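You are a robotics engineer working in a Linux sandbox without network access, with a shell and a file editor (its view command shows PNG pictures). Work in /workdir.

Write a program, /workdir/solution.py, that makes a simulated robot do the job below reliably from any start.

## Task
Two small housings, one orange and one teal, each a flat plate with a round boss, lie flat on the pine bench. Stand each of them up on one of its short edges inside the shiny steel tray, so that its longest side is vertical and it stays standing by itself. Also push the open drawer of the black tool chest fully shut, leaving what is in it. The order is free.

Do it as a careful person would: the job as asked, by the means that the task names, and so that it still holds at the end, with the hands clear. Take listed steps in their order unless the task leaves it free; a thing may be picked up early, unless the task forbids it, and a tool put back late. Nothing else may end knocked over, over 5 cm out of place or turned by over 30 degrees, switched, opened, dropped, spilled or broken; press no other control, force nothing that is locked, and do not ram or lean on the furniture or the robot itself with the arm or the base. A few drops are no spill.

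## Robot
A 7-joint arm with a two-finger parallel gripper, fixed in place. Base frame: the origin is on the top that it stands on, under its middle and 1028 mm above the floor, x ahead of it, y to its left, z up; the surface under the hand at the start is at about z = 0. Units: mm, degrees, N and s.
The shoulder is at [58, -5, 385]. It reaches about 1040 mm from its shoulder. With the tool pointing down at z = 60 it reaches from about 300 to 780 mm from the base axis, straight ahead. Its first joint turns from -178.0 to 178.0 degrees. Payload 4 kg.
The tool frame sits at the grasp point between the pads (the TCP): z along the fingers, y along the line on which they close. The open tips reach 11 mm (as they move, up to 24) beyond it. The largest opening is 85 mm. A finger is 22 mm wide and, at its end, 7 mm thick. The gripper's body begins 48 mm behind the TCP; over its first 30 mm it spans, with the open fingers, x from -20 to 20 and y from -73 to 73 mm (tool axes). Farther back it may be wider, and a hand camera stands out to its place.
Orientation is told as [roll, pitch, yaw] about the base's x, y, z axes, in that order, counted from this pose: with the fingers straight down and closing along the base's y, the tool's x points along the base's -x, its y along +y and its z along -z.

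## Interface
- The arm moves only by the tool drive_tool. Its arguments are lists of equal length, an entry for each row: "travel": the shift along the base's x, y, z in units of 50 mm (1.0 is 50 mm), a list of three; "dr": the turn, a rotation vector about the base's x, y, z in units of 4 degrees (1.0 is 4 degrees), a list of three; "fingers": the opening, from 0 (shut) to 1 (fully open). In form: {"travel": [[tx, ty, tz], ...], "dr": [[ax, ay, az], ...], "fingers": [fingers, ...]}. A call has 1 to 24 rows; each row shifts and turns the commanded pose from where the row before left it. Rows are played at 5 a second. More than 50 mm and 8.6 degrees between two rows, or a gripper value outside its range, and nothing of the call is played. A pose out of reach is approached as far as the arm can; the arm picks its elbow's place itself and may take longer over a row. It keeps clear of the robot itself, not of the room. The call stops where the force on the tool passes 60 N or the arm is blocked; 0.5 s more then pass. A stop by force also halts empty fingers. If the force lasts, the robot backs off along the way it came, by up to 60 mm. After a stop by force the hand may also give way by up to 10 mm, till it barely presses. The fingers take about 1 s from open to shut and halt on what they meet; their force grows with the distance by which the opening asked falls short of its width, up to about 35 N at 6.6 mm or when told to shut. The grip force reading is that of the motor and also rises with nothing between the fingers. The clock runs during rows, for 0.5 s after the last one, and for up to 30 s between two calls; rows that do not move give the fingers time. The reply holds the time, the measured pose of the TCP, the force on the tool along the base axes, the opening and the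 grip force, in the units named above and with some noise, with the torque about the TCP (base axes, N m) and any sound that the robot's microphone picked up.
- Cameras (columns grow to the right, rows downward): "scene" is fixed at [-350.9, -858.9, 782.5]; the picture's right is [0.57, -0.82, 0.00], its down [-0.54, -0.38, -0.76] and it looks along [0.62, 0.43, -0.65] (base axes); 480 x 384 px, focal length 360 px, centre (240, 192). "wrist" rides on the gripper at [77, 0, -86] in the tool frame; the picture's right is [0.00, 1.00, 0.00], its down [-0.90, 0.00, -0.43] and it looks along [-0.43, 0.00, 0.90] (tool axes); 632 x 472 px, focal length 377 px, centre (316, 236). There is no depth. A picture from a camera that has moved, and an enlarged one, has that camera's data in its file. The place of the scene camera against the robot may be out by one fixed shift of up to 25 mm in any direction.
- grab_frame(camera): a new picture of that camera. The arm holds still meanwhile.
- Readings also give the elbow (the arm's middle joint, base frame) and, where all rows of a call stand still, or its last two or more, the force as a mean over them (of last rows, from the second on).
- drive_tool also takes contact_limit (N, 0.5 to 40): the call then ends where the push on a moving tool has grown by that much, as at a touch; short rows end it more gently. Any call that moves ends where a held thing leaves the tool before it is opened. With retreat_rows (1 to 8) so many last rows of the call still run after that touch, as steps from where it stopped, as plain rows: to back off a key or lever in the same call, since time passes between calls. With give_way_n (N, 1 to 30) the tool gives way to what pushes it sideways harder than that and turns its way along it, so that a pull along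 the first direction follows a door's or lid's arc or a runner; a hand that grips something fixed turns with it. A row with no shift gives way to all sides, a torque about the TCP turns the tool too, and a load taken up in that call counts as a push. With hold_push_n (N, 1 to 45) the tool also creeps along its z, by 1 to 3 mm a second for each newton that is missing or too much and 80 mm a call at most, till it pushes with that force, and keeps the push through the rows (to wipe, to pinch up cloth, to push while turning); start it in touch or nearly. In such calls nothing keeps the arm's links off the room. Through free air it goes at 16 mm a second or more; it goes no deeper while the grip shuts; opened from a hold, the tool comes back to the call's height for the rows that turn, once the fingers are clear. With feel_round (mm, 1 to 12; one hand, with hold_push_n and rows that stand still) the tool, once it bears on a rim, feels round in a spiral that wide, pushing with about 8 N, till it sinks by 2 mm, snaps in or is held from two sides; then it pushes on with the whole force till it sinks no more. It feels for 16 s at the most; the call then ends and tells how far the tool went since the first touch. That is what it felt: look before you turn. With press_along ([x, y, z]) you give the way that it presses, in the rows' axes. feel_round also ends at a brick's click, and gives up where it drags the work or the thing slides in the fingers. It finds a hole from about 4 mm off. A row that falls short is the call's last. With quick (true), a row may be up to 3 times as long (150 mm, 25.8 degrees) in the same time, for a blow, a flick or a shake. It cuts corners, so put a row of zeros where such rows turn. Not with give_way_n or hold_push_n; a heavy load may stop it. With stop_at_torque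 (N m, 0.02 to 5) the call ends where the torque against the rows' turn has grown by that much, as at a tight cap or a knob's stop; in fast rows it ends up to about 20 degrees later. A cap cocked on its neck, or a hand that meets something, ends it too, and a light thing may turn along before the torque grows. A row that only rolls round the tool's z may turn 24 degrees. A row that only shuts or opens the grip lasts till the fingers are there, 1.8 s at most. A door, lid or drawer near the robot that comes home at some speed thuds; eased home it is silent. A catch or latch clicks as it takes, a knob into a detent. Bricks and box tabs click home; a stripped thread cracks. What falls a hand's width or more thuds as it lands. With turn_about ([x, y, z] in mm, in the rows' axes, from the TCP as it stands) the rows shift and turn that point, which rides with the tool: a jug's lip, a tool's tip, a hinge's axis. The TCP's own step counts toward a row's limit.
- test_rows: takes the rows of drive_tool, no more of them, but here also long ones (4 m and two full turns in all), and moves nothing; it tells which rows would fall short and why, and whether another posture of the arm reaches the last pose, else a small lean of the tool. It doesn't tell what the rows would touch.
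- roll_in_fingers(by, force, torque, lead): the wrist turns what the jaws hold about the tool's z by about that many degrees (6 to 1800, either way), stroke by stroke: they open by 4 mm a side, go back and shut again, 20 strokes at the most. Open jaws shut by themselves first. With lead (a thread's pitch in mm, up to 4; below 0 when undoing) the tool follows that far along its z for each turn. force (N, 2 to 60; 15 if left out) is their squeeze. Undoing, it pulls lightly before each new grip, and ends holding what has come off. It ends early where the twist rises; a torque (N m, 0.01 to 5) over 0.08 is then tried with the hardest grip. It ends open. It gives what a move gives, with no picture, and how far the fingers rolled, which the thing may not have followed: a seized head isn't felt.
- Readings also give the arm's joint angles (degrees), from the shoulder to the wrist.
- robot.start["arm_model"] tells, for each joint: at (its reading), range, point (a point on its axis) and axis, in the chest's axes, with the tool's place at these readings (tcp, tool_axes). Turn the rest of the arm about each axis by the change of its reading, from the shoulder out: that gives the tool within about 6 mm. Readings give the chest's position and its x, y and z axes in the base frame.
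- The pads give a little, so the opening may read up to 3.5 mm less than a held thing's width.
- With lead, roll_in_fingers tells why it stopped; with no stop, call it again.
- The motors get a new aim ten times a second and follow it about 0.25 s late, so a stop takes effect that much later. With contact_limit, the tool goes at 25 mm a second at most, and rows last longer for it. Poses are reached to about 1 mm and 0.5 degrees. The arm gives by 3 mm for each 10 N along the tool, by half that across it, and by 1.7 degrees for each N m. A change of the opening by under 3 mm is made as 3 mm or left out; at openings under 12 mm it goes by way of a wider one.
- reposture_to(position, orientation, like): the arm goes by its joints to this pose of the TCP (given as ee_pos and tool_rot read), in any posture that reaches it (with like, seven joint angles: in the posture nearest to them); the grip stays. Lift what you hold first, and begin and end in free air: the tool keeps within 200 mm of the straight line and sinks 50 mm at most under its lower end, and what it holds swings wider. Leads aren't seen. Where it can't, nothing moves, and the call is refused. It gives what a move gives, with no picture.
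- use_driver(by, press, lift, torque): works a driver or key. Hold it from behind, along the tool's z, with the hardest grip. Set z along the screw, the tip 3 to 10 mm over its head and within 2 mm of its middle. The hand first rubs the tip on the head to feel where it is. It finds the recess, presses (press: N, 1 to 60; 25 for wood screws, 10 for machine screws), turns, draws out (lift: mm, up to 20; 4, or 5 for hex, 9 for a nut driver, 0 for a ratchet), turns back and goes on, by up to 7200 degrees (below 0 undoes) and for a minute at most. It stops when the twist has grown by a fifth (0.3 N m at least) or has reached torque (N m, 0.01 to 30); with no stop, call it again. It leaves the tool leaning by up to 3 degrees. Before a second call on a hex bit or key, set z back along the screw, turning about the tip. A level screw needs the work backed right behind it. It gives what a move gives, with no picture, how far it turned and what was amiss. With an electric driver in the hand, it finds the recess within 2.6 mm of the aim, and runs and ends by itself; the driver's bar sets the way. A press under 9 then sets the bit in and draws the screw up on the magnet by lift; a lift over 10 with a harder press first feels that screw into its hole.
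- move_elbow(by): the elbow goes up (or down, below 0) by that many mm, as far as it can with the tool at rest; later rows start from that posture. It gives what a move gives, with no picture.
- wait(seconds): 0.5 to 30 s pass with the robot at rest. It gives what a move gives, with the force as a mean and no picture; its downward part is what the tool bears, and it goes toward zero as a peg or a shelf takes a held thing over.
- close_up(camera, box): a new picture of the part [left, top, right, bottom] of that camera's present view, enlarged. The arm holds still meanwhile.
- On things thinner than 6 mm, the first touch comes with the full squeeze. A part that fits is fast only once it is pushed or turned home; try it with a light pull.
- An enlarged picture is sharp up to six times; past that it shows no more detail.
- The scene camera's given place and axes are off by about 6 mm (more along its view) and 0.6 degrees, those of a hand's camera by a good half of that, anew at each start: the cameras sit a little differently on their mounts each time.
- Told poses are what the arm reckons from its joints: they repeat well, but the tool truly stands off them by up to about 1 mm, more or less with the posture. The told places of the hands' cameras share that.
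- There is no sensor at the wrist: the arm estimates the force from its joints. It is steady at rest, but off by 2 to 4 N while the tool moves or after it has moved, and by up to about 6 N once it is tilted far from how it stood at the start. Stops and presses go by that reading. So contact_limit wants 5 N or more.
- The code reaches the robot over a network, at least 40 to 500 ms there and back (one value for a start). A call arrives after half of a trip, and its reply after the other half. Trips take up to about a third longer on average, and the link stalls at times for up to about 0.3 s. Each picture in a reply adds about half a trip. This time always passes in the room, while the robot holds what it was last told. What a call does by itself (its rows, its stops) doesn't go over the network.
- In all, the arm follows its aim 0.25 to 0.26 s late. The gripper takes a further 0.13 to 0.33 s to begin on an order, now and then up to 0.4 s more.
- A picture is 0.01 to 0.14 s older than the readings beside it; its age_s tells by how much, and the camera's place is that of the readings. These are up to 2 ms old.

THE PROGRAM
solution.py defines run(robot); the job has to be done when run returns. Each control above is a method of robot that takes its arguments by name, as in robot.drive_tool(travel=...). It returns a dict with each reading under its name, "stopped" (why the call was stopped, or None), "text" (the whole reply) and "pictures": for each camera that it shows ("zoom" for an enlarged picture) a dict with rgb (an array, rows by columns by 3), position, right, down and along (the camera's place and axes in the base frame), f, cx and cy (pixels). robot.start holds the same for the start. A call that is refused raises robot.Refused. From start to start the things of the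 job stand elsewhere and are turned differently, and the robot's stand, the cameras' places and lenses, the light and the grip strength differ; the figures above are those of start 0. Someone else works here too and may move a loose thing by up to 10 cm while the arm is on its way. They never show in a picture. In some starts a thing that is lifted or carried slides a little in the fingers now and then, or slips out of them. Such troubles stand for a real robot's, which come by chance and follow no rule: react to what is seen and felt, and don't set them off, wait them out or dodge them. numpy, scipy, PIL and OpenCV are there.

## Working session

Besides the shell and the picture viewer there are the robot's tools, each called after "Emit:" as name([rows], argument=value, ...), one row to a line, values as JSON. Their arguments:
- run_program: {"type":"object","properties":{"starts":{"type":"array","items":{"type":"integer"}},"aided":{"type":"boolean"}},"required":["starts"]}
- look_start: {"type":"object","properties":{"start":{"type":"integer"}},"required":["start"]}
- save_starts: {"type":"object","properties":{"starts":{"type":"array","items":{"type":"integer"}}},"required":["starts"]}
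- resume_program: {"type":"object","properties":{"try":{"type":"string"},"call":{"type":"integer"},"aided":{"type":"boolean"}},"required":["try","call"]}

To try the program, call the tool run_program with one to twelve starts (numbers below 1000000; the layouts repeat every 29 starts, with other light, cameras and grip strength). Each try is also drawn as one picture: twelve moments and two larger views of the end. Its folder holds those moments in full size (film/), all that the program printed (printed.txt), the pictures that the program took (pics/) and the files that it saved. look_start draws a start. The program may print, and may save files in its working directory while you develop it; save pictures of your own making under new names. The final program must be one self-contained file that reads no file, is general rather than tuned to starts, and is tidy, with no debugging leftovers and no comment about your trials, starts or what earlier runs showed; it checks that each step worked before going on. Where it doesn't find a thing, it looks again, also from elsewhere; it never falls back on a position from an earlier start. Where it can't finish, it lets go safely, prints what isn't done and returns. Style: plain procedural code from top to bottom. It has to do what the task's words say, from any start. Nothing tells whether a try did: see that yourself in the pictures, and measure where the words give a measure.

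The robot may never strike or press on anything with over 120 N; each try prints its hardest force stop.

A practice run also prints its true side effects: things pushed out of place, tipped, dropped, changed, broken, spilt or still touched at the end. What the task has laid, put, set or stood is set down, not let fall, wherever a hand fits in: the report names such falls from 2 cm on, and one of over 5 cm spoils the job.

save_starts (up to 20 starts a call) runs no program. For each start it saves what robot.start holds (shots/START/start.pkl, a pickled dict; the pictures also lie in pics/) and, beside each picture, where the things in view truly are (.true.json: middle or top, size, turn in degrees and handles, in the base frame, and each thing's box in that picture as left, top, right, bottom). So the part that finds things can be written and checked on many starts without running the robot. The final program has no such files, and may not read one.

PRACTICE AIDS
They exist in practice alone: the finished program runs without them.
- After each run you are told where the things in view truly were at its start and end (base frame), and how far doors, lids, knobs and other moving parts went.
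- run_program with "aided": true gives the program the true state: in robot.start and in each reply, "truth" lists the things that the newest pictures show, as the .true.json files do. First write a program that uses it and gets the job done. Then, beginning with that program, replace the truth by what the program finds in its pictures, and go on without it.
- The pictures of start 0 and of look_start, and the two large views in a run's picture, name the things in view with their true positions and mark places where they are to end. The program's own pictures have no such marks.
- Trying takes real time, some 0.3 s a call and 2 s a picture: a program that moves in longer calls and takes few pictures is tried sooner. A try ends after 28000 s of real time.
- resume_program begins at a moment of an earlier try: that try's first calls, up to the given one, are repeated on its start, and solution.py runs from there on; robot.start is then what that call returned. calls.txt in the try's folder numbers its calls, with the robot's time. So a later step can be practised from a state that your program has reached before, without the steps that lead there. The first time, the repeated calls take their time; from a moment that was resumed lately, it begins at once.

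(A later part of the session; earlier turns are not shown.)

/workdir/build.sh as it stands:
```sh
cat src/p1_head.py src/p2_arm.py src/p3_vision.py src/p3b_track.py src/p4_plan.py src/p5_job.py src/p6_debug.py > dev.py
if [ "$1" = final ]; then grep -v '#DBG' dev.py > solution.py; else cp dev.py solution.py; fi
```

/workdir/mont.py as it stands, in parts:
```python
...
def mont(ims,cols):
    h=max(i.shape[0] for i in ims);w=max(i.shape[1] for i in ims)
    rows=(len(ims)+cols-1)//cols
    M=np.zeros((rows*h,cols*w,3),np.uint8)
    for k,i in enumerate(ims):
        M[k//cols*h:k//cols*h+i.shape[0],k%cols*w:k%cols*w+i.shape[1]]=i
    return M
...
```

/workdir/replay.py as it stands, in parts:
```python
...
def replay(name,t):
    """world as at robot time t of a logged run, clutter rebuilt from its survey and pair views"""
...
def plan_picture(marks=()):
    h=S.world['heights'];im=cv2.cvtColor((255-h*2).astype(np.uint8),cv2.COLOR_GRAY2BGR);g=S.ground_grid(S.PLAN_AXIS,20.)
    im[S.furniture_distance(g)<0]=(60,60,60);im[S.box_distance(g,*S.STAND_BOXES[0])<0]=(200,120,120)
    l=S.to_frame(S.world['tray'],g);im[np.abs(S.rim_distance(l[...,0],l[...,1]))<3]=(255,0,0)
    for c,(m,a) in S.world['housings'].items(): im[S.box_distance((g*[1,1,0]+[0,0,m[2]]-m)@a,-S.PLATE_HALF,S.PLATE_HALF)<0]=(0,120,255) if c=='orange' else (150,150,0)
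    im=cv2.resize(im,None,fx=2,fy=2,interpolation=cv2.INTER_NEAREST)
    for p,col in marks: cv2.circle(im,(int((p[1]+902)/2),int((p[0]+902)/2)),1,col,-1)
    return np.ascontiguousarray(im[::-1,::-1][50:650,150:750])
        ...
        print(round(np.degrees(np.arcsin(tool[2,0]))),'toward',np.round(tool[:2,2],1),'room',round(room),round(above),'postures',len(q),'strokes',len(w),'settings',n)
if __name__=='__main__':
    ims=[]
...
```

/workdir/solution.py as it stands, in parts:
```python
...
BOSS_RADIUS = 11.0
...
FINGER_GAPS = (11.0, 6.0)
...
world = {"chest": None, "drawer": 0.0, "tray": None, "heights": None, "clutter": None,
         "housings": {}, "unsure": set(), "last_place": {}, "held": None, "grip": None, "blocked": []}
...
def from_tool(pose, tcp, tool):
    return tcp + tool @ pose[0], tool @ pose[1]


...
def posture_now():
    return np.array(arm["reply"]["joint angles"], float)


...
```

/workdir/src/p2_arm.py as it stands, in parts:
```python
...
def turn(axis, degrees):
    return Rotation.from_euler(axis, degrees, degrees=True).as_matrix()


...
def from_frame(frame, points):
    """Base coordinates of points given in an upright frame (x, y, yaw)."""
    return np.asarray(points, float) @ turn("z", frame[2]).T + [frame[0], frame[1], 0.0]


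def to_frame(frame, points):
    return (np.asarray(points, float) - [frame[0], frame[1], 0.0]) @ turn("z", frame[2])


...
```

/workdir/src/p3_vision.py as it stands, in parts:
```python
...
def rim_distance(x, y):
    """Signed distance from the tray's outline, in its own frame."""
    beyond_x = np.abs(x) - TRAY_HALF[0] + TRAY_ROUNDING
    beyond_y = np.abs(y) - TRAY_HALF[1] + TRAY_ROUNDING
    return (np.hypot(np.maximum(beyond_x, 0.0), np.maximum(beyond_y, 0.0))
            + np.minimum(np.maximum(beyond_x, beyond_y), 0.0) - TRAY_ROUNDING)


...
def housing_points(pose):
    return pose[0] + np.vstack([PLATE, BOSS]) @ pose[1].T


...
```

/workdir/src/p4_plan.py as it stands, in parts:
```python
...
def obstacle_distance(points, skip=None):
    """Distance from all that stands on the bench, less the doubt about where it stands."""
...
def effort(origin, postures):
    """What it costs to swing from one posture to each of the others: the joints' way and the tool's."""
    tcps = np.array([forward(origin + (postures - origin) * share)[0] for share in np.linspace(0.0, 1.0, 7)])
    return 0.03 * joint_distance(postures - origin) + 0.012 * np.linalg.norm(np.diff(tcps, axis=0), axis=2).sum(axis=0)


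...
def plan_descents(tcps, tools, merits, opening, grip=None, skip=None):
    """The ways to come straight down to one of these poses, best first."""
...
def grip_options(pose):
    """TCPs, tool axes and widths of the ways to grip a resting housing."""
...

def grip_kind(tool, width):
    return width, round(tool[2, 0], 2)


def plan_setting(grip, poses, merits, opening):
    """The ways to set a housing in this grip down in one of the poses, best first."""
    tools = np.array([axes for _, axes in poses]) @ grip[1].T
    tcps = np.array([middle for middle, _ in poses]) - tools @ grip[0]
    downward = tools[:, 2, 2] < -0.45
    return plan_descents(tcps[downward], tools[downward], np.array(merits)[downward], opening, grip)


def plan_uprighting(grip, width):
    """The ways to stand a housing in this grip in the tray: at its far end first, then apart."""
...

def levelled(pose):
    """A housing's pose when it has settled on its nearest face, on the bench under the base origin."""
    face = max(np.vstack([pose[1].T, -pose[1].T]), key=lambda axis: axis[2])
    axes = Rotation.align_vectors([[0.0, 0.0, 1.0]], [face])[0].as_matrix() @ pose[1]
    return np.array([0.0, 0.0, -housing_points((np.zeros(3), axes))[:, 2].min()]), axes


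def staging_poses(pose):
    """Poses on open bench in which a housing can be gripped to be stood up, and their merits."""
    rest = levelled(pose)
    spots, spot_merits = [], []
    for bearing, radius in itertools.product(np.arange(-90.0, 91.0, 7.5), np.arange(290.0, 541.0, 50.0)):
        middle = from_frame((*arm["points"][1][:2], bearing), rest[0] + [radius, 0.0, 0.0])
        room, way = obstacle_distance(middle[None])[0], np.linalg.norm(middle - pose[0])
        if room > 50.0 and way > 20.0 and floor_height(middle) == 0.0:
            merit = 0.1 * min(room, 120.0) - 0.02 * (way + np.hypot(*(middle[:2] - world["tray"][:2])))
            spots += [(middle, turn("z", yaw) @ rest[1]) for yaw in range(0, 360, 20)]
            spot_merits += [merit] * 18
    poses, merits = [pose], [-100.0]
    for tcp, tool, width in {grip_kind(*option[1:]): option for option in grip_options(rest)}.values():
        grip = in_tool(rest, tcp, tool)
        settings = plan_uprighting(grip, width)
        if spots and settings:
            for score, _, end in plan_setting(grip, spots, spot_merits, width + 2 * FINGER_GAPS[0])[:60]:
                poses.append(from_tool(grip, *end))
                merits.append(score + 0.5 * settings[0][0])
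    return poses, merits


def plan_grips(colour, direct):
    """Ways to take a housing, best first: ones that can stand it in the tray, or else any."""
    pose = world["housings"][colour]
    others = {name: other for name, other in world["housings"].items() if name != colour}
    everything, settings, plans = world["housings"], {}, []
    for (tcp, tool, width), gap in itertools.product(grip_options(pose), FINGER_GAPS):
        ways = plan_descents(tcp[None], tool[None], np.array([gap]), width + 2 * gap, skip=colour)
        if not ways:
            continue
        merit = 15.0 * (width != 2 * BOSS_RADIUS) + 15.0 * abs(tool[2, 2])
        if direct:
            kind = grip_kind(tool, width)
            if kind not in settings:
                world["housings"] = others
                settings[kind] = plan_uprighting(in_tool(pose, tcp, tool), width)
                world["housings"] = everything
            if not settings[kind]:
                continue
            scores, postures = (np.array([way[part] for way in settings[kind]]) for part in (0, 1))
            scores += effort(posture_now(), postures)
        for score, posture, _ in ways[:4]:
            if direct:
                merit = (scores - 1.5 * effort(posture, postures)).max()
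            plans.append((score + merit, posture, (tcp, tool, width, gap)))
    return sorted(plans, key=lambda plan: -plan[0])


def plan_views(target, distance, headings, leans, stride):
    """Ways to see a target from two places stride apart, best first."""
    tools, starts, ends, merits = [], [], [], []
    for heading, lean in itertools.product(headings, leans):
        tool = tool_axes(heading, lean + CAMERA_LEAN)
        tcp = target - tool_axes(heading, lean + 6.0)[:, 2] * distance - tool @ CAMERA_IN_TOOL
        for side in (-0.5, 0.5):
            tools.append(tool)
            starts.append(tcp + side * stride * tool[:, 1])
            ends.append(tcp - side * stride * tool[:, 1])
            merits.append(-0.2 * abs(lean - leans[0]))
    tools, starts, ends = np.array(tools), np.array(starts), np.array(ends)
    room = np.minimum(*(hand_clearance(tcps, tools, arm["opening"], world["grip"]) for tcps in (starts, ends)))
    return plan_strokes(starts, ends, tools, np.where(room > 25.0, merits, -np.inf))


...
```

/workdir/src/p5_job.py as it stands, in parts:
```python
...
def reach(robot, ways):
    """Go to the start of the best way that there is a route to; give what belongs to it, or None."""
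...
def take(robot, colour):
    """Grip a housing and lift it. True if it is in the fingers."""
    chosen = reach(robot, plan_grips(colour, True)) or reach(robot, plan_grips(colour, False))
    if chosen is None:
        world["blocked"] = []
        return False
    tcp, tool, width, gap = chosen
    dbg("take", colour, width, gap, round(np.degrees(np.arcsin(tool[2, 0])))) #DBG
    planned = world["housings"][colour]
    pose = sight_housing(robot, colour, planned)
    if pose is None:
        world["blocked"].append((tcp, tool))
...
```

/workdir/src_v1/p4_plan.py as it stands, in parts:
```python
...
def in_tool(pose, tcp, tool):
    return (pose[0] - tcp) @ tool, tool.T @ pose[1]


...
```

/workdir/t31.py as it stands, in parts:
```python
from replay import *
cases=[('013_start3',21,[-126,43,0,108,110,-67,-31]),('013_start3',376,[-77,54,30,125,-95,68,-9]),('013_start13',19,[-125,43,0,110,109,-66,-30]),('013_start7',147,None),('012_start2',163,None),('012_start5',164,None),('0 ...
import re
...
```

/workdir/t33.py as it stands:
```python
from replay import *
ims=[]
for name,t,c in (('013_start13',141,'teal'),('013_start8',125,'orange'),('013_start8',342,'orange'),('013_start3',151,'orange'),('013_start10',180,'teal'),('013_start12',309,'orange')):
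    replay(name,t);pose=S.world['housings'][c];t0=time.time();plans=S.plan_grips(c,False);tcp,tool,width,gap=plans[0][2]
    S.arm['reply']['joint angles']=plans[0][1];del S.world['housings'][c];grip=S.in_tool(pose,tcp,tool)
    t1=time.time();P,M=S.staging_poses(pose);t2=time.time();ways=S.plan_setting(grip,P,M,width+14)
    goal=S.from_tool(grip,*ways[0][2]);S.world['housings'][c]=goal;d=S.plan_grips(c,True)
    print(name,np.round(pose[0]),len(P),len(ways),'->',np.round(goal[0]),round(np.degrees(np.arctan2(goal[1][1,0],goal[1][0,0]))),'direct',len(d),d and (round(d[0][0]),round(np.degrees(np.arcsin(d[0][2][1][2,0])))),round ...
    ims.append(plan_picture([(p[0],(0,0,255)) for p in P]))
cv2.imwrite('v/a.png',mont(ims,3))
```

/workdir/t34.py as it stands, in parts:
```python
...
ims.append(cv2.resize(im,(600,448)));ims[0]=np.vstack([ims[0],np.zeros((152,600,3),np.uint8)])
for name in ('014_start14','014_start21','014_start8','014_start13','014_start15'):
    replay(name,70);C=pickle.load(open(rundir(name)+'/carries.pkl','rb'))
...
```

```bash
cd /workdir && python3 - <<'EOF'
p='src/p4_plan.py';s=open(p).read()
a=s.index('def grip_kind');b=s.index('def plan_setting');s=s[:a]+s[b:]
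s=s.replace('''def levelled(''','''def grip_kind(grip, width):
    """What grips have in common that stand a housing up with the same pose of the hand."""
    length = grip[1][:, 0] * np.sign(grip[1][2, 0])
    return width, round(length[0], 2), round(length[2], 2)


def plan_uprightings(pose):
    """For each kind of grip on a housing in this pose: such a grip, and the ways to stand it up."""
    grips = [(in_tool(pose, tcp, tool), width) for tcp, tool, width in grip_options(pose)]
    kinds = {grip_kind(grip, width): grip for grip, width in grips}
    return {kind: (grip, plan_uprighting(grip, kind[0])) for kind, grip in kinds.items()}


def levelled(''')
old=s[s.index('    for tcp, tool, width in {grip_kind('):s.index('                poses.append(from_tool(grip, *end))')]
s=s.replace(old,'''    for (width, _, _), (grip, settings) in plan_uprightings(rest).items():
        if spots and settings:
            for score, _, end in plan_setting(grip, spots, spot_merits, width + 2 * FINGER_GAPS[0])[:60]:
''')
a=s.index('def plan_grips');b=s.index('def plan_views')
s=s[:a]+'''def plan_grips(colour):
    """Ways to take a housing, best first: those that can stand it in the tray, and the others."""
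    pose = world["housings"].pop(colour)
    uprightings = plan_uprightings(pose)
    world["housings"][colour] = pose
    direct, others = [], []
    for (tcp, tool, width), gap in itertools.product(grip_options(pose), FINGER_GAPS):
        settings = uprightings[grip_kind(in_tool(pose, tcp, tool), width)][1]
        scores, postures = (np.array([way[part] for way in settings]) for part in (0, 1))
        for score, posture, _ in plan_descents(tcp[None], tool[None], gap, width + 2 * gap, skip=colour)[:3]:
            if settings:
                score += (scores + effort(posture_now(), postures) - 1.5 * effort(posture, postures)).max()
            else:
                score += 15.0 * (width != 2 * BOSS_RADIUS) + 15.0 * abs(tool[2, 2])
            (direct if settings else others).append((score, posture, (tcp, tool, width, gap)))
    return [sorted(ways, key=lambda way: -way[0]) for ways in (direct, others)]


'''+s[b:]
open(p,'w').write(s)
p='src/p5_job.py';s=open(p).read()
s=s.replace('''    chosen = reach(robot, plan_grips(colour, True)) or reach(robot, plan_grips(colour, False))
''','''    direct, others = plan_grips(colour)
    chosen = reach(robot, direct) or reach(robot, others)
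''')
open(p,'w').write(s)
EOF
sh build.sh; python3 lint.py solution.py; sed -i 's/S.plan_grips(c,False)/S.plan_grips(c)[1]/; s/S.plan_grips(c,True)/S.plan_grips(c)[0]/' t33.py; python3 t33.py
```

```text
undefined set()
unused ['run']
dup set()
dbg_end unbound {'pickle'}
dbg_route unbound {'pickle'}
long []
013_start13 [375. -88.   7.] 361 772 -> [ 307. -148.    7.] 44 direct 34 (69, 55) 1.4 4.4
013_start8 [334. 160.   7.] 361 597 -> [309. 140.   7.] 6 direct 36 (63, 50) 1.7 5.7
013_start8 [298. 234.   7.] 361 568 -> [328. 202.   7.] -20 direct 52 (65, 55) 1.7 6.4
013_start3 [ 295. -190.    7.] 361 533 -> [ 308. -149.    7.] 110 direct 36 (65, 55) 2.2 5.3
013_start10 [322. 162.   7.] 361 1019 -> [384.  85.   7.] 89 direct 48 (66, 55) 1.5 5.5
013_start12 [107. 329.   7.] 361 547 -> [ 60. 335.   7.] 78 direct 30 (55, 50) 1.5 5.1
```

```bash
cd /workdir && cat > t36.py <<'EOF'
from replay import *
import itertools
def anygrip(c):
    pose=S.world['housings'][c];best=None
    for (tcp,tool,width),gap in itertools.product(S.grip_options(pose),S.FINGER_GAPS[::-1]):
        if S.plan_descents(tcp[None],tool[None],gap,width+2*gap,skip=c):
            if width!=22: return 2
            best=1
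    return best or 0
if __name__=='__main__':
  rng=np.random.default_rng(int(sys.argv[1]));ims=[]
  for name in (('014_start13','014_start8'),('014_start21','013_start7'))[int(sys.argv[1])]:
    replay(name,75);tr=S.world['tray'];marks=[];t0=time.time()
    for where in ('tray','tray+other','bench'):
        S.world['housings']={}
        if where=='tray+other': S.world['housings']['teal']=(S.from_frame(tr,[45,0,29]),S.turn('z',tr[2])@S.turn('y',90))
        res=[]
        while len(res)<(30 if where!='bench' else 50):
            down=rng.random()<.4;ax=S.turn('z',rng.uniform(0,360))@S.turn('x',180*down)
            if where=='bench': m=S.from_frame(tr,np.r_[rng.normal(0,1,2)*[140,170]+[0,80],13 if down else 7])
            else: m=S.from_frame(tr,np.r_[rng.uniform(-1,1,2)*[65,45],17 if down else 11])
            pts=S.housing_points((m,ax));l=S.to_frame(tr,pts);rd=S.rim_distance(l[:,0],l[:,1])
            S.world['housings'].pop('orange',None)
            if where=='bench' and (rd.min()<1 or S.obstacle_distance(pts).min()<-2.5): continue
            if where!='bench' and (rd.max()>-3 or S.obstacle_distance(pts).min()<-4): continue
            S.world['housings']['orange']=(m,ax);r=anygrip('orange');res.append(r);marks.append((m,[(0,0,255),(0,200,255),(0,160,0)][r]))
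        print(name,where,np.bincount(res,minlength=3),round(time.time()-t0),flush=True)
    S.world['housings']={};im=plan_picture()
    for p,c in marks: cv2.circle(im,(int(750-(p[1]+902)/2),int(850-(p[0]+902)/2)),3,c,-1)
    ims.append(im)
  cv2.imwrite(f'v/b{sys.argv[1]}.png',mont(ims,2))
EOF
python3 t36.py 0 & python3 t36.py 1; wait; python3 -c "
import cv2,numpy as np;cv2.imwrite('v/a.png',np.vstack([cv2.imread('v/b0.png'),cv2.imread('v/b1.png')]))"
```

```text
014_start21 tray [ 2  2 26] 1
014_start13 tray [ 3  3 24] 1
014_start21 tray+other [ 3  2 25] 2
014_start13 tray+other [ 3  7 20] 3
014_start21 bench [ 1  0 49] 3
014_start13 bench [ 4  1 45] 4
013_start7 tray [ 2  6 22] 1
014_start8 tray [ 4  2 24] 1
013_start7 tray+other [ 3  6 21] 3
014_start8 tray+other [ 5  5 20] 3
013_start7 bench [ 0  0 50] 4
014_start8 bench [ 4  0 46] 4
```

View /workdir/v/a.png

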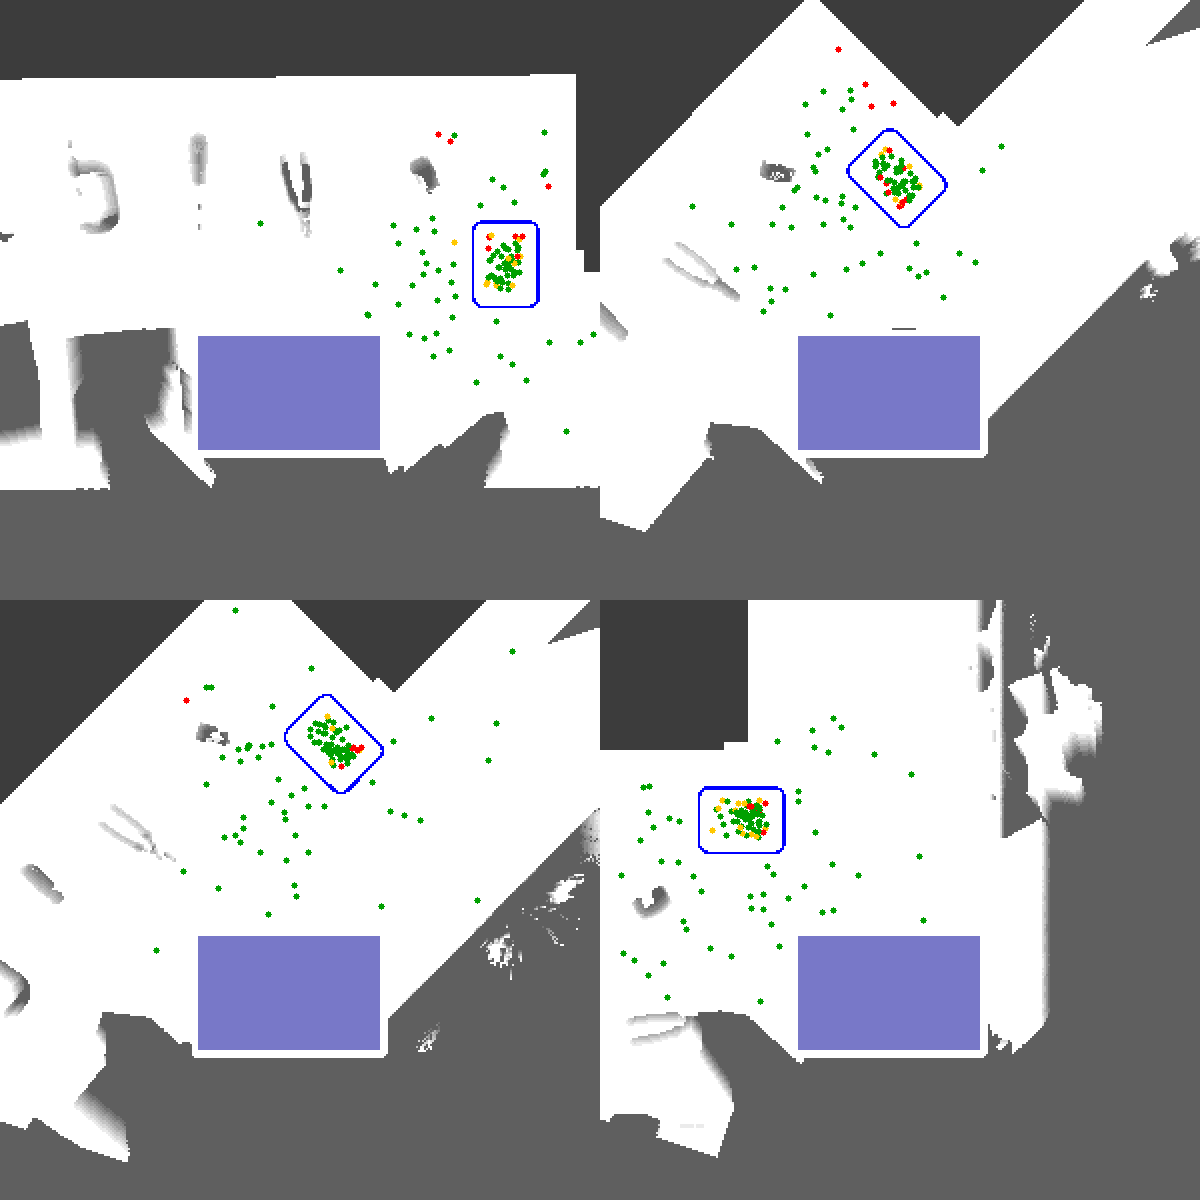

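```bash
cd /workdir && sh build.sh && python3 lint.py solution.py; wc -l solution.py src/*.py && cat src/p5_job.py
```

```text
undefined set()
unused ['run']
dup set()
dbg_end unbound {'pickle'}
dbg_route unbound {'pickle'}
long []
  1485 solution.py
    82 src/p1_head.py
   203 src/p2_arm.py
   449 src/p3_vision.py
    94 src/p3b_track.py
   314 src/p4_plan.py
   308 src/p5_job.py
    35 src/p6_debug.py
  2970 total


# ---------------------------------------------------------------- getting about

def rise(robot, height):
    """Lift the tool by up to this height, as far as that gains or keeps room."""
    tcp, tool = arm["aim"]
    stops = tcp + np.linspace(0.0, height, 5)[:, None] * [0.0, 0.0, 1.0]
    room = hand_clearance(stops, np.array([tool] * len(stops)), arm["opening"], world["grip"])
    return slide(robot, stops[room >= min(room[0], 20.0)][-1])


def reach(robot, ways):
    """Go to the start of the best way that there is a route to; give what belongs to it, or None."""
    held = world["held"]
    for _, posture, detail in ways[:5]:
        route = plan_route(posture)
        dbg("route", route and len(route), np.round(posture), *dbg_route(route)) #DBG
        if route is not None and all(swing(robot, waypoint) for waypoint in route) and world["held"] == held:
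            return detail
        dbg("  no way", arm["reply"]["stopped"]) #DBG
        rise(robot, 60.0)
        if world["held"] != held:
            break
    return None


def view_pair(robot, target, distance, headings, leans):
    """Two views of a target from places a little apart; none if the arm cannot get there."""
    end = reach(robot, plan_views(target, distance, headings, leans, 130.0))
    if end is None:
        return []
    first = look(robot)
    slide(robot, end[0], step=33.0)
    return [first, look(robot)]


def sweep(robot, bearings):
    """Views straight down from high over the bench, at these bearings round the robot."""
    shoulder = arm["points"][1]
    if abs(bearings[0] - posture_now()[0]) > abs(bearings[-1] - posture_now()[0]):
        bearings = bearings[::-1]
    views = []
    for bearing in bearings:
        tcp = from_frame((*shoulder[:2], bearing), SWEEP_PLACE)
        postures = find_postures(tcp[None], tool_axes(bearing, CAMERA_LEAN)[None], (0.0,))[0]
        if world["chest"] is None:
            arrived = swing(robot, postures[0])
        else:
            arrived = reach(robot, [(0.0, postures[0], True)])
        if arrived:
            views.append(look(robot))
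    return views


def survey(robot):
    """Look over the bench, more widely if something is missing. True if the chest was found."""
    scene = analyse(robot.start["pictures"]["scene"])
    views = []
    for bearings in SWEEPS:
        views += sweep(robot, bearings)
        if world["chest"] is None:
            calibrate_camera(views)
            views = [analyse(view["picture"], view["hand"]) for view in views]
            world["chest"], world["drawer"] = find_chest(views, scene)
            if world["chest"] is not None: report("chest", world["chest"], world["drawer"]) #DBG
        if world["chest"] is not None:
            observe(views)
            if world["tray"] is not None and len(world["housings"]) + bool(world["held"]) == len(COLOURS):
                break
    return world["chest"] is not None


def inspect(robot, target, leans=(0.0, -15.0, 15.0, 30.0)):
    """Take a close look at a place."""
    views = view_pair(robot, np.r_[target[:2], 10.0], 330.0, range(0, 360, 20), leans)
    if views:
        observe(views)


# ---------------------------------------------------------------- the drawer

def measure_drawer(robot):
    """Look at the chest's front and note where it and its drawer are. True if that worked."""
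    chest = world["chest"]
    target = from_frame(chest, [HANDLE_X - world["drawer"] / 2, -85.0, 100.0])
    views = view_pair(robot, target, 360.0, chest[2] - np.array([0.0, 15.0, 30.0, 45.0]), (35.0, 45.0, 25.0))
    if not views:
        return False
    frame, drawer, contrast = fit_chest(views, chest)
    report("chest", frame, drawer, contrast) #DBG
    if contrast < 0.45:
        return False
    world["chest"], world["drawer"] = frame, max(drawer, 0.0)
    return True


def push_drawer(robot, limits):
    """Push the handle with the shut fingers, going on to the next force limit only if it sticks."""
    set_fingers(robot, 0.0)
    end = reach(robot, plan_push())
    if end is not None:
        inward, home, start = turn("z", world["chest"][2])[:, 0], end[0], arm["aim"][0]
        slide(robot, home - 60.0 * inward, step=5.0, contact_limit=limits[0])
        for limit in limits:
            slide(robot, home + 70.0 * inward, step=2.5, contact_limit=limit)
            world["drawer"] = max((home - read_pose(arm["reply"])[0]) @ inward, 0.0)
            dbg("push", limit, round((read_pose(arm["reply"])[0] - home) @ inward, 1), bool(arm["reply"]["stopped"]), np.round(np.array(arm["reply"]["ft_force"]) @ turn("z", world["chest"][2]), 1)) #DBG
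            if world["drawer"] < 15.0:
                break
        slide(robot, arm["aim"][0] - inward * min(70.0, (arm["aim"][0] - start) @ inward), step=15.0)
        rise(robot, 60.0)
    set_fingers(robot, FULL_OPENING)


def shut_drawer(robot):
    """True once a look shows the drawer flush with the others."""
    measured = measure_drawer(robot)
    for attempt in range(len(PUSH_LIMITS) + 1):
        if measured:
            push_drawer(robot, PUSH_LIMITS[min(attempt, len(PUSH_LIMITS) - 1):])
        measured = measure_drawer(robot)
        if measured and world["drawer"] < FLUSH:
            return True
    return False


# ---------------------------------------------------------------- the housings

def find_housing(robot, colour):
    """Seek a housing round its last place, in the tray and all over the bench. True if seen well."""
    place = world["last_place"].get(colour, world["tray"])
    inspect(robot, place)
    if colour not in world["housings"] and np.linalg.norm(place[:2] - world["tray"][:2]) > 60.0:
        inspect(robot, world["tray"])
    if colour not in world["housings"]:
        survey(robot)
    if colour not in world["housings"]:
        return False
    if colour in world["unsure"]:
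        inspect(robot, world["last_place"][colour], (15.0, -15.0, 30.0))
    elif np.linalg.norm(world["last_place"][colour][:2] - place[:2]) > 60.0:
        inspect(robot, world["last_place"][colour])
    return colour in world["housings"] and colour not in world["unsure"]


def sight_housing(robot, colour, expected):
    """From close above: the housing's pose, or None if it does not lie as expected."""
    views = [look(robot)]
    pose, score = fit_rim(views, colour, rough_poses(views, colour, [expected], GROUND_SHIFTS, 1), ON_THE_GROUND)
    report(colour, pose, score, "sight", np.round(pose[0] - expected[0], 1)) #DBG
    in_place = np.linalg.norm(pose[0] - expected[0]) < 9.0 and angle_between(pose[1], expected[1]) < 8.0
    return pose if in_place and score > FAIR_FIT else None


def let_go(robot, opening):
    """Open the fingers and lift them clear."""
    world["held"] = world["grip"] = None
    set_fingers(robot, opening)
    slide(robot, arm["aim"][0] + HOVER, step=12.0)


def take(robot, colour):
    """Grip a housing and lift it. True if it is in the fingers."""
    direct, others = plan_grips(colour)
    chosen = reach(robot, direct) or reach(robot, others)
    if chosen is None:
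        world["blocked"] = []
        return False
    tcp, tool, width, gap = chosen
    dbg("take", colour, width, gap, round(np.degrees(np.arcsin(tool[2, 0])))) #DBG
    planned = world["housings"][colour]
    pose = sight_housing(robot, colour, planned)
    if pose is None:
        world["blocked"].append((tcp, tool))
        return False
    tcp = tcp + (pose[0] - planned[0]) / 2.0
    set_fingers(robot, width + 2 * gap)
    slide(robot, tcp + HOVER, tool)
    ready = (slide(robot, tcp + [0.0, 0.0, 30.0], step=5.0, contact_limit=12.0)
             and sight_housing(robot, colour, pose) is not None)
    if ready:
        slide(robot, tcp, step=3.0, contact_limit=10.0)
        ready = arm["aim"][0][2] < tcp[2] + 3.0
    if ready:
        ready = width - 5.0 < set_fingers(robot, 0.0) < width + 3.0
        dbg("  grip", arm["reply"]["width"], arm["reply"]["gripper_force"], arm["reply"]["ft_force"]) #DBG
    if not ready:
        dbg("  not ready", np.round(arm["aim"][0] - tcp, 1)) #DBG
        world["blocked"].append((tcp, tool))
        let_go(robot, width + 2 * gap)
        return False
    middle, axes = in_tool(planned, *read_pose(arm["reply"]))
    middle[1] = in_tool(planned, *chosen[:2])[0][1]
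    world["held"], world["grip"] = colour, (middle, axes)
    del world["housings"][colour]
    slide(robot, arm["aim"][0] + HOVER, step=10.0)
    return world["held"] is not None


def has_slid(view):
    """Whether the housing clearly sits otherwise in the fingers than known; if so, note how."""
    tcp, tool, _ = view["hand"]
    expected = from_tool(world["grip"], tcp, tool)
    pose, score = fit_held(view, world["held"], expected)
    dbg("  in hand", np.round((pose[0] - expected[0]) @ tool, 1), np.round(Rotation.from_matrix(pose[1] @ expected[1].T).as_rotvec(degrees=True) @ tool[:, 1], 1), round(score, 2), arm["reply"]["width"]) #DBG
    report(world["held"], expected, score, "held") #DBG
    slid = np.linalg.norm(pose[0] - expected[0]) > 5.5 or angle_between(pose[1], expected[1]) > 3.5
    if slid and score > SURE_FIT:
        world["grip"] = in_tool(pose, tcp, tool)
        dbg("  SLID") #DBG
    return slid and score > SURE_FIT


def touch_down(robot, tcp, leeway):
    """Lower the held housing till the ground bears it. True if that was within leeway of the plan."""
    if slide(robot, tcp + [0.0, 0.0, 14.0], step=5.0, contact_limit=10.0):
        slide(robot, tcp - [0.0, 0.0, 12.0], step=1.2, contact_limit=6.0)
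    dbg("  touch", bool(arm["reply"]["stopped"]), np.round(arm["aim"][0] - tcp, 1), arm["reply"]["width"]) #DBG
    return arm["aim"][0][2] < tcp[2] + leeway


def set_down(robot, ways, check):
    """Carry the held housing along the best way and leave it there, if all is as planned."""
    colour = world["held"]
    end = reach(robot, ways)
    if end is None:
        return
    goal = from_tool(world["grip"], *end)
    in_tray = floor_height(goal[0]) > 0.0
    dbg("set", np.round(to_frame(world["tray"], goal[0])), round(np.degrees(np.arcsin(end[1][2, 0]))), round(ways[0][0], 1)) #DBG
    if check:
        view = look(robot)
        if has_slid(view):
            return
        dbg("  rim", round(rim_clarity([view], world["tray"]), 2)) #DBG
        if in_tray and rim_clarity([view], world["tray"]) < 0.7:
            inspect(robot, world["tray"])
            return
    landed = touch_down(robot, end[0], 10.0 if in_tray else 40.0)
    if world["held"] and landed:
        world["housings"][colour], world["last_place"][colour] = goal, goal[0]
        world["unsure"].add(colour)
        let_go(robot, arm["reply"]["width"] + 2 * RELEASE_GAP)
        return
    if world["held"]:
        world["blocked"].append(end)
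    slide(robot, end[0] + HOVER, step=12.0)


def move_housing(robot, colour):
    """One go at a housing: stand it in the tray, or lay it where it can be taken better."""
    before = world["housings"][colour]
    if take(robot, colour):
        has_slid(look(robot))
    for attempt in range(9):
        if not world["held"]:
            break
        grip, width = world["grip"], arm["reply"]["width"]
        ways = plan_uprighting(grip, width) if attempt < 6 else []
        set_down(robot, ways or plan_setting(grip, *staging_poses(before), width + 2 * RELEASE_GAP), attempt < 3)
    if world["held"]:
        world["last_place"][colour] = arm["aim"][0]
        touch_down(robot, np.r_[arm["aim"][0][:2], 15.0], 0.0)
        let_go(robot, arm["reply"]["width"] + 2 * RELEASE_GAP)
    set_fingers(robot, FULL_OPENING)


def stand_housings(robot):
    """Work on the housings by turns till a look shows each of them standing in the tray."""
    turns = dict.fromkeys(COLOURS, 0)
    for _ in range(ROUNDS):
        todo = [colour for colour in COLOURS if not stands_in_tray(colour)]
        if not todo:
            return
        colour = min(todo, key=turns.get)
        turns[colour] += 1
        dbg("ROUND", colour) #DBG
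        for _ in range(3):
            if not find_housing(robot, colour) or stands_in_tray(colour):
                break
            move_housing(robot, colour)
        else:
            find_housing(robot, colour)


def run(robot):
    dbg_start(robot) #DBG
    load_arm(robot.start)
    outward = (arm["aim"][0] - arm["points"][1])[:2]
    outward *= min(1.0, SWEEP_PLACE[0] / np.linalg.norm(outward))
    slide(robot, np.r_[arm["points"][1][:2] + outward, SWEEP_PLACE[2]], step=35.0)
    if not survey(robot):
        print("Nothing is done: the tool chest was not found.")
        return

    drawer_shut = shut_drawer(robot)
    if world["tray"] is None:
        survey(robot)
    if world["tray"] is not None:
        stand_housings(robot)
    drawer_shut = drawer_shut or shut_drawer(robot)

    left = [f"the {colour} housing does not stand in the tray" for colour in COLOURS if not stands_in_tray(colour)]
    if not drawer_shut:
        left.append("the drawer was not seen shut")
    print("Not done: " + "; ".join(left) + "." if left else "Done: drawer shut, both housings stand in the tray.")
    dbg("END"); dbg_end() #DBG
```

```bash
cd /workdir && cat src/p1_head.py src/p2_arm.py
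```

```text
"""Shut the chest's drawer and stand both housings on a short edge in the tray.

A housing is gripped across its width with the hand leaning one way and is set down with the hand
leaning the other way, which turns it upright. Units are mm, degrees and N, in the base frame.
"""
import itertools

import cv2
import numpy as np
from scipy import linalg, ndimage, optimize
from scipy.sparse import csgraph
from scipy.spatial.transform import Rotation

# The robot.
FINGERS_DOWN = np.diag([-1.0, 1.0, -1.0])
FULL_OPENING = 85.0
EMPTY_WIDTH = 9.0
PAD_HALF = 11.0
CAMERA_IN_TOOL = np.array([77.0, 0.0, -86.0])
CAMERA_LEAN = 25.5
CAMERA_OUTLINE = [(63.0, -89.0), (84.0, -80.0), (96.0, -103.0), (76.0, -113.0)]
HAND_BOXES = [((-53, -13, -120), (-31, 13, -81)), ((30, -46, -161), (74, 46, -135))]
ARM_RADIUS = 62.0
COLUMN_RADIUS = 75.0
CEILING = 930.0
JOINT_MARGIN = 8.0
TUCKED_ELBOW = np.array([5.0, 0.0, 130.0])
STAND_BOXES = [((-100, -160, 0), (130, 205, 103)),
               ((-90, 122, 0), (-20, 188, 1000))]

# A housing, about the middle of its plate: x along its length, z toward the boss.
PLATE_HALF = np.array([25.0, 20.0, 7.0])
PLATE_ROUNDING = 2.8
BOSS_RADIUS = 11.0
BOSS_TOP = 13.0
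HOLE_RADIUS = 3.3
HOUSING_HIGH = np.array([PLATE_HALF[0], PLATE_HALF[1], BOSS_TOP])
COLOURS = ("orange", "teal")

# The tray, about the middle of its foot: x along its length.
TRAY_HALF = np.array([85.0, 65.0])
TRAY_ROUNDING = 20.0
TRAY_RIM = 40.0
TRAY_FLOOR = 4.0

# The chest, about the foot of its front corner on the robot's side: x into it, y away from it.
# The wall, its pegboard, the shelf and the hooks fill all that lies beyond their nearest corners.
CHEST_HEIGHT = 375.0
DRAWER_SIDE_Y = -16.0
DRAWER_TRAVEL = 242.0
PANEL_X, PANEL_FOOT, PANEL_TOP = -9.0, 16.0, 88.0
HANDLE_X, HANDLE_Z, HANDLE_RADIUS = -36.0, 73.5, 8.5
UPPER_HANDLES_Z = (123.5, 173.5, 223.5, 273.5)
WALL_X = 352.0
WALL_CORNERS = [(WALL_X, -3000, -3000), (332, 55, 270), (222, 290, 360), (240, 55, 480)]

# The ground plan of the loose things on the bench.
PLAN_CELL = 4.0
PLAN_AXIS = np.arange(-900.0, 900.1, PLAN_CELL)
PLAN_LEVELS = np.arange(5.0, 80.0, 10.0)

# How the work is done.
SWEEP_PLACE = (400.0, 0.0, 460.0)
SWEEPS = ((-72.0, -36.0, 0.0, 36.0, 72.0), (-105.0, -54.0, -18.0, 18.0, 54.0, 105.0))
FAIR_FIT, GOOD_FIT, SURE_FIT = 0.4, 0.6, 0.85
ROUNDS = 12
ANY_WAY = np.diag([1.0, 1.0, 1.0, 2.0, 2.0, 2.0])
ON_THE_GROUND = ANY_WAY[[0, 1, 5]]
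GROUND_SHIFTS = np.array(list(itertools.product(np.arange(-27.5, 28.0, 2.5), np.arange(-27.5, 28.0, 2.5), [0.0])))
FACE_RESTS = (("x", 0.0, 0.0), ("x", 180.0, 0.0), ("x", 90.0, 0.12), ("y", 90.0, 0.12))
HOVER = np.array([0.0, 0.0, 75.0])
GRIP_TILTS = (-45.0, -40.0, -35.0, -15.0, 0.0, 15.0, 45.0, 50.0, 55.0)
GRIP_OFFSET = 9.0
FINGER_GAPS = (11.0, 6.0)
RELEASE_GAP = 7.0
PUSH_RUN_UP = 45.0
PUSH_LIMITS = (15.0, 28.0, 40.0)
FLUSH = 6.0

arm = {"camera_shift": np.zeros(3)}
world = {"chest": None, "drawer": 0.0, "tray": None, "heights": None, "clutter": None,
         "housings": {}, "unsure": set(), "last_place": {}, "held": None, "grip": None, "blocked": []}


# ---------------------------------------------------------------- geometry

def turn(axis, degrees):
    return Rotation.from_euler(axis, degrees, degrees=True).as_matrix()


def angle_between(axes_a, axes_b):
    return np.degrees(Rotation.from_matrix(axes_a @ axes_b.T).magnitude())


def tool_axes(heading, tilt):
    """Tool axes with the camera on the side of heading; tilt > 0 leans the fingers that way."""
    return turn("z", heading + 180.0) @ turn("y", tilt) @ FINGERS_DOWN


def from_frame(frame, points):
    """Base coordinates of points given in an upright frame (x, y, yaw)."""
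    return np.asarray(points, float) @ turn("z", frame[2]).T + [frame[0], frame[1], 0.0]


def to_frame(frame, points):
    return (np.asarray(points, float) - [frame[0], frame[1], 0.0]) @ turn("z", frame[2])


def in_tool(pose, tcp, tool):
    """A pose (middle, axes) in the tool frame."""
    return (pose[0] - tcp) @ tool, tool.T @ pose[1]


def from_tool(pose, tcp, tool):
    return tcp + tool @ pose[0], tool @ pose[1]


def corners(low, high):
    return np.array(list(itertools.product(*zip(low, high))), float)


def box_distance(points, low, high):
    beyond = np.maximum(np.asarray(low) - points, points - np.asarray(high))
    return np.linalg.norm(np.maximum(beyond, 0.0), axis=-1) + np.minimum(beyond.max(axis=-1), 0.0)


# ---------------------------------------------------------------- kinematics

def read_pose(reply):
    return np.array(reply["ee_pos"], float), turn("xyz", reply["tool_rot"]) @ FINGERS_DOWN


def load_arm(start):
    model = start["arm_model"]
    chest_axes = np.array(start["chest axes"], float)
    axes = np.array(model["axis"]) @ chest_axes
    arm["axes"] = axes / np.linalg.norm(axes, axis=1, keepdims=True)
    arm["points"] = np.array(model["point"]) @ chest_axes + start["chest position"]
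    arm["at"] = np.array(model["at"], float)
    arm["range"] = np.array(model["range"], float)
    arm["start_pose"] = arm["aim"] = read_pose(start)
    arm["reply"] = start
    arm["opening"] = FULL_OPENING


def forward(postures):
    """TCP, tool axes, joint points and joint axes for each row of joint angles."""
    angles = np.radians(np.atleast_2d(postures) - arm["at"])
    rotation = np.tile(np.eye(3), (len(angles), 1, 1))
    shift = np.zeros((len(angles), 3))
    points, axes = [], []
    for point, axis, angle in zip(arm["points"], arm["axes"], angles.T):
        points.append(rotation @ point + shift)
        axes.append(rotation @ axis)
        rotation = rotation @ Rotation.from_rotvec(angle[:, None] * axis).as_matrix()
        shift = points[-1] - rotation @ point
    tcp, tool = arm["start_pose"]
    return rotation @ tcp + shift, rotation @ tool, np.stack(points, 1), np.stack(axes, 1)


def converge(postures, tcps, tools, rounds, swivel=None):
    """Smallest joint changes that reach the poses; with swivel, the third joint is held there."""
    postures = np.array(postures, float)
    for _ in range(rounds + 1):
        tcp, tool, points, axes = forward(postures)
        error = np.hstack([(tcps - tcp) / 300.0,
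                           Rotation.from_matrix(tools @ tool.transpose(0, 2, 1)).as_rotvec()])
        jacobian = np.concatenate([np.cross(axes, tcp[:, None] - points) / 300.0, axes], axis=2)
        if swivel is not None:
            jacobian[:, 2] = 0.0
        normal = jacobian.transpose(0, 2, 1) @ jacobian + 1e-4 * np.eye(6)
        step = np.degrees(jacobian @ np.linalg.solve(normal, error[..., None]))[..., 0]
        postures += step / np.maximum(1.0, np.abs(step).max(axis=1, keepdims=True) / 20.0)
        if swivel is not None:
            postures[:, 2] += np.clip(swivel - postures[:, 2], -8.0, 8.0)
    return postures, np.linalg.norm(error, axis=1) < 2e-3


def joint_margin(postures):
    """Degrees to the nearest joint limit or to the stretched wrist."""
    margin = np.minimum(postures - arm["range"][:, 0], arm["range"][:, 1] - postures)
    margin[..., 3] = np.minimum(margin[..., 3] * 2.0, postures[..., 3] - 10.0)
    return np.minimum(margin.min(axis=-1), np.abs(postures[..., 5]))


def find_postures(tcps, tools, swivels=(0.0, -30.0, 30.0)):
    """Elbow-up postures for the poses, and for each of them the index of its pose."""
    points = arm["points"]
    upper, fore = np.linalg.norm(points[3] - points[1]), np.linalg.norm(points[5] - points[3])
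    offset = tcps - np.linalg.norm(arm["start_pose"][0] - points[5]) * tools[:, :, 2] - points[1]
    span = np.clip(np.linalg.norm(offset, axis=1), upper - fore + 1.0, upper + fore - 1.0)
    seeds = np.zeros((len(tcps), 7))
    seeds[:, 0] = np.degrees(np.arctan2(offset[:, 1], offset[:, 0]))
    seeds[:, 1] = np.degrees(np.arctan2(np.hypot(offset[:, 0], offset[:, 1]), offset[:, 2])
                             - np.arccos((span**2 + upper**2 - fore**2) / (2 * span * upper)))
    seeds[:, 3] = np.degrees(np.arccos((span**2 - upper**2 - fore**2) / (2 * upper * fore)))
    _, tool, _, axes = forward(seeds)
    wrist = np.stack([np.cross(axes[:, 5], axes[:, 4]), axes[:, 5], axes[:, 4]], axis=2)
    rest = wrist.transpose(0, 2, 1) @ tools @ tool.transpose(0, 2, 1) @ wrist
    seeds[:, 4] = np.degrees(np.arctan2(rest[:, 1, 2], rest[:, 0, 2]))
    seeds[:, 5] = np.degrees(np.arccos(np.clip(rest[:, 2, 2], -1.0, 1.0)))
    seeds[:, 6] = np.degrees(np.arctan2(rest[:, 2, 1], -rest[:, 2, 0]))
    seeds[:, 6] *= np.sign(axes[0, 4] @ axes[0, 6])

    index = np.tile(np.arange(len(tcps)), len(swivels))
    postures, reached = converge(seeds[index], tcps[index], tools[index], 14,
                                 np.repeat(swivels, len(tcps)))
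    flipped = postures * [1, 1, 1, 1, 1, -1, 1] + [0, 0, 0, 0, 180, 0, 180]
    postures = (np.vstack([postures, flipped]) + 180.0) % 360.0 - 180.0
    usable = np.tile(reached, 2) & (joint_margin(postures) > JOINT_MARGIN)
    return postures[usable], np.tile(index, 2)[usable]


# ---------------------------------------------------------------- motion

def posture_now():
    return np.array(arm["reply"]["joint angles"], float)


def note(reply, aim):
    """Remember the reply, the commanded pose (a stop resets it) and where a housing was lost."""
    for line in reply["text"].splitlines(): #DBG
        if "sound" in line.lower() or "heard" in line.lower(): dbg("  SOUND", line[:150]) #DBG
    if reply["stopped"] and "as much as was asked" not in reply["stopped"]: dbg("  STOP", reply["stopped"][:150]) #DBG
    pose = read_pose(reply)
    on_course = np.linalg.norm(pose[0] - aim[0]) < 15.0 and angle_between(pose[1], aim[1]) < 5.0
    arrived = on_course and not reply["stopped"]
    arm["reply"], arm["aim"] = reply, aim if arrived else pose
    if world["held"] and reply["width"] < EMPTY_WIDTH:
        dbg("  LOST", np.round(pose[0])) #DBG
        world["last_place"][world["held"]] = pose[0]
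        world["held"] = world["grip"] = None
    return arrived


def slide(robot, tcp, tool=None, step=25.0, **options):
    """Move the tool along a straight line, step mm a row. True if it got there."""
    tcp_from, tool_from = arm["aim"]
    shift = np.asarray(tcp, float) - tcp_from
    spin = Rotation.from_matrix((tool_from if tool is None else tool) @ tool_from.T)
    spin = spin.as_rotvec(degrees=True)
    count = int(max(np.linalg.norm(shift) / step, np.linalg.norm(spin) / 5.0)) + 1
    for done in range(0, count, 24):
        rows = min(24, count - done)
        reply = robot.drive_tool(travel=[(shift / count / 50.0).tolist()] * rows,
                                 dr=[(spin / count / 4.0).tolist()] * rows,
                                 fingers=[arm["opening"] / FULL_OPENING] * rows, **options)
        share = (done + rows) / count
        turned = Rotation.from_rotvec(spin * share, degrees=True).as_matrix()
        if not note(reply, (tcp_from + shift * share, turned @ tool_from)):
            return False
    return True


def hold_still(robot, rows=2):
    """Stand still for some rows and give the mean force on the tool."""
    reply = robot.drive_tool(travel=[[0.0] * 3] * rows, dr=[[0.0] * 3] * rows,
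                             fingers=[arm["opening"] / FULL_OPENING] * rows)
    note(reply, arm["aim"])
    return np.array(reply["ft_force"], float)


def set_fingers(robot, opening):
    arm["opening"] = float(np.clip(opening, 0.0, FULL_OPENING))
    hold_still(robot, 7)
    return arm["reply"]["width"]


def swing(robot, posture):
    """Go by the joints, in legs short enough to keep to the checked path. True if it got there."""
    origin = posture_now()
    legs = int((np.abs(posture - origin) / [50, 30, 60, 40, 70, 50, 110]).max()) + 1
    divisions = [np.linspace(origin, posture, legs + extra + 1)[1:] for extra in range(4)]
    for waypoint in max(divisions, key=lambda waypoints: min(joint_margin(waypoints).min(), JOINT_MARGIN)):
        tcp, tool = (part[0] for part in forward(waypoint)[:2])
        angles = Rotation.from_matrix(tool @ FINGERS_DOWN.T).as_euler("xyz", degrees=True)
        try:
            reply = robot.reposture_to(position=tcp.tolist(), orientation=angles.tolist(),
                                       like=waypoint.tolist())
        except robot.Refused:
            dbg("  REFUSED", np.round(origin), np.round(waypoint), __import__("sys").exc_info()[1]) #DBG
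            return False
        if not note(reply, (tcp, tool)):
            return False
    return True
```

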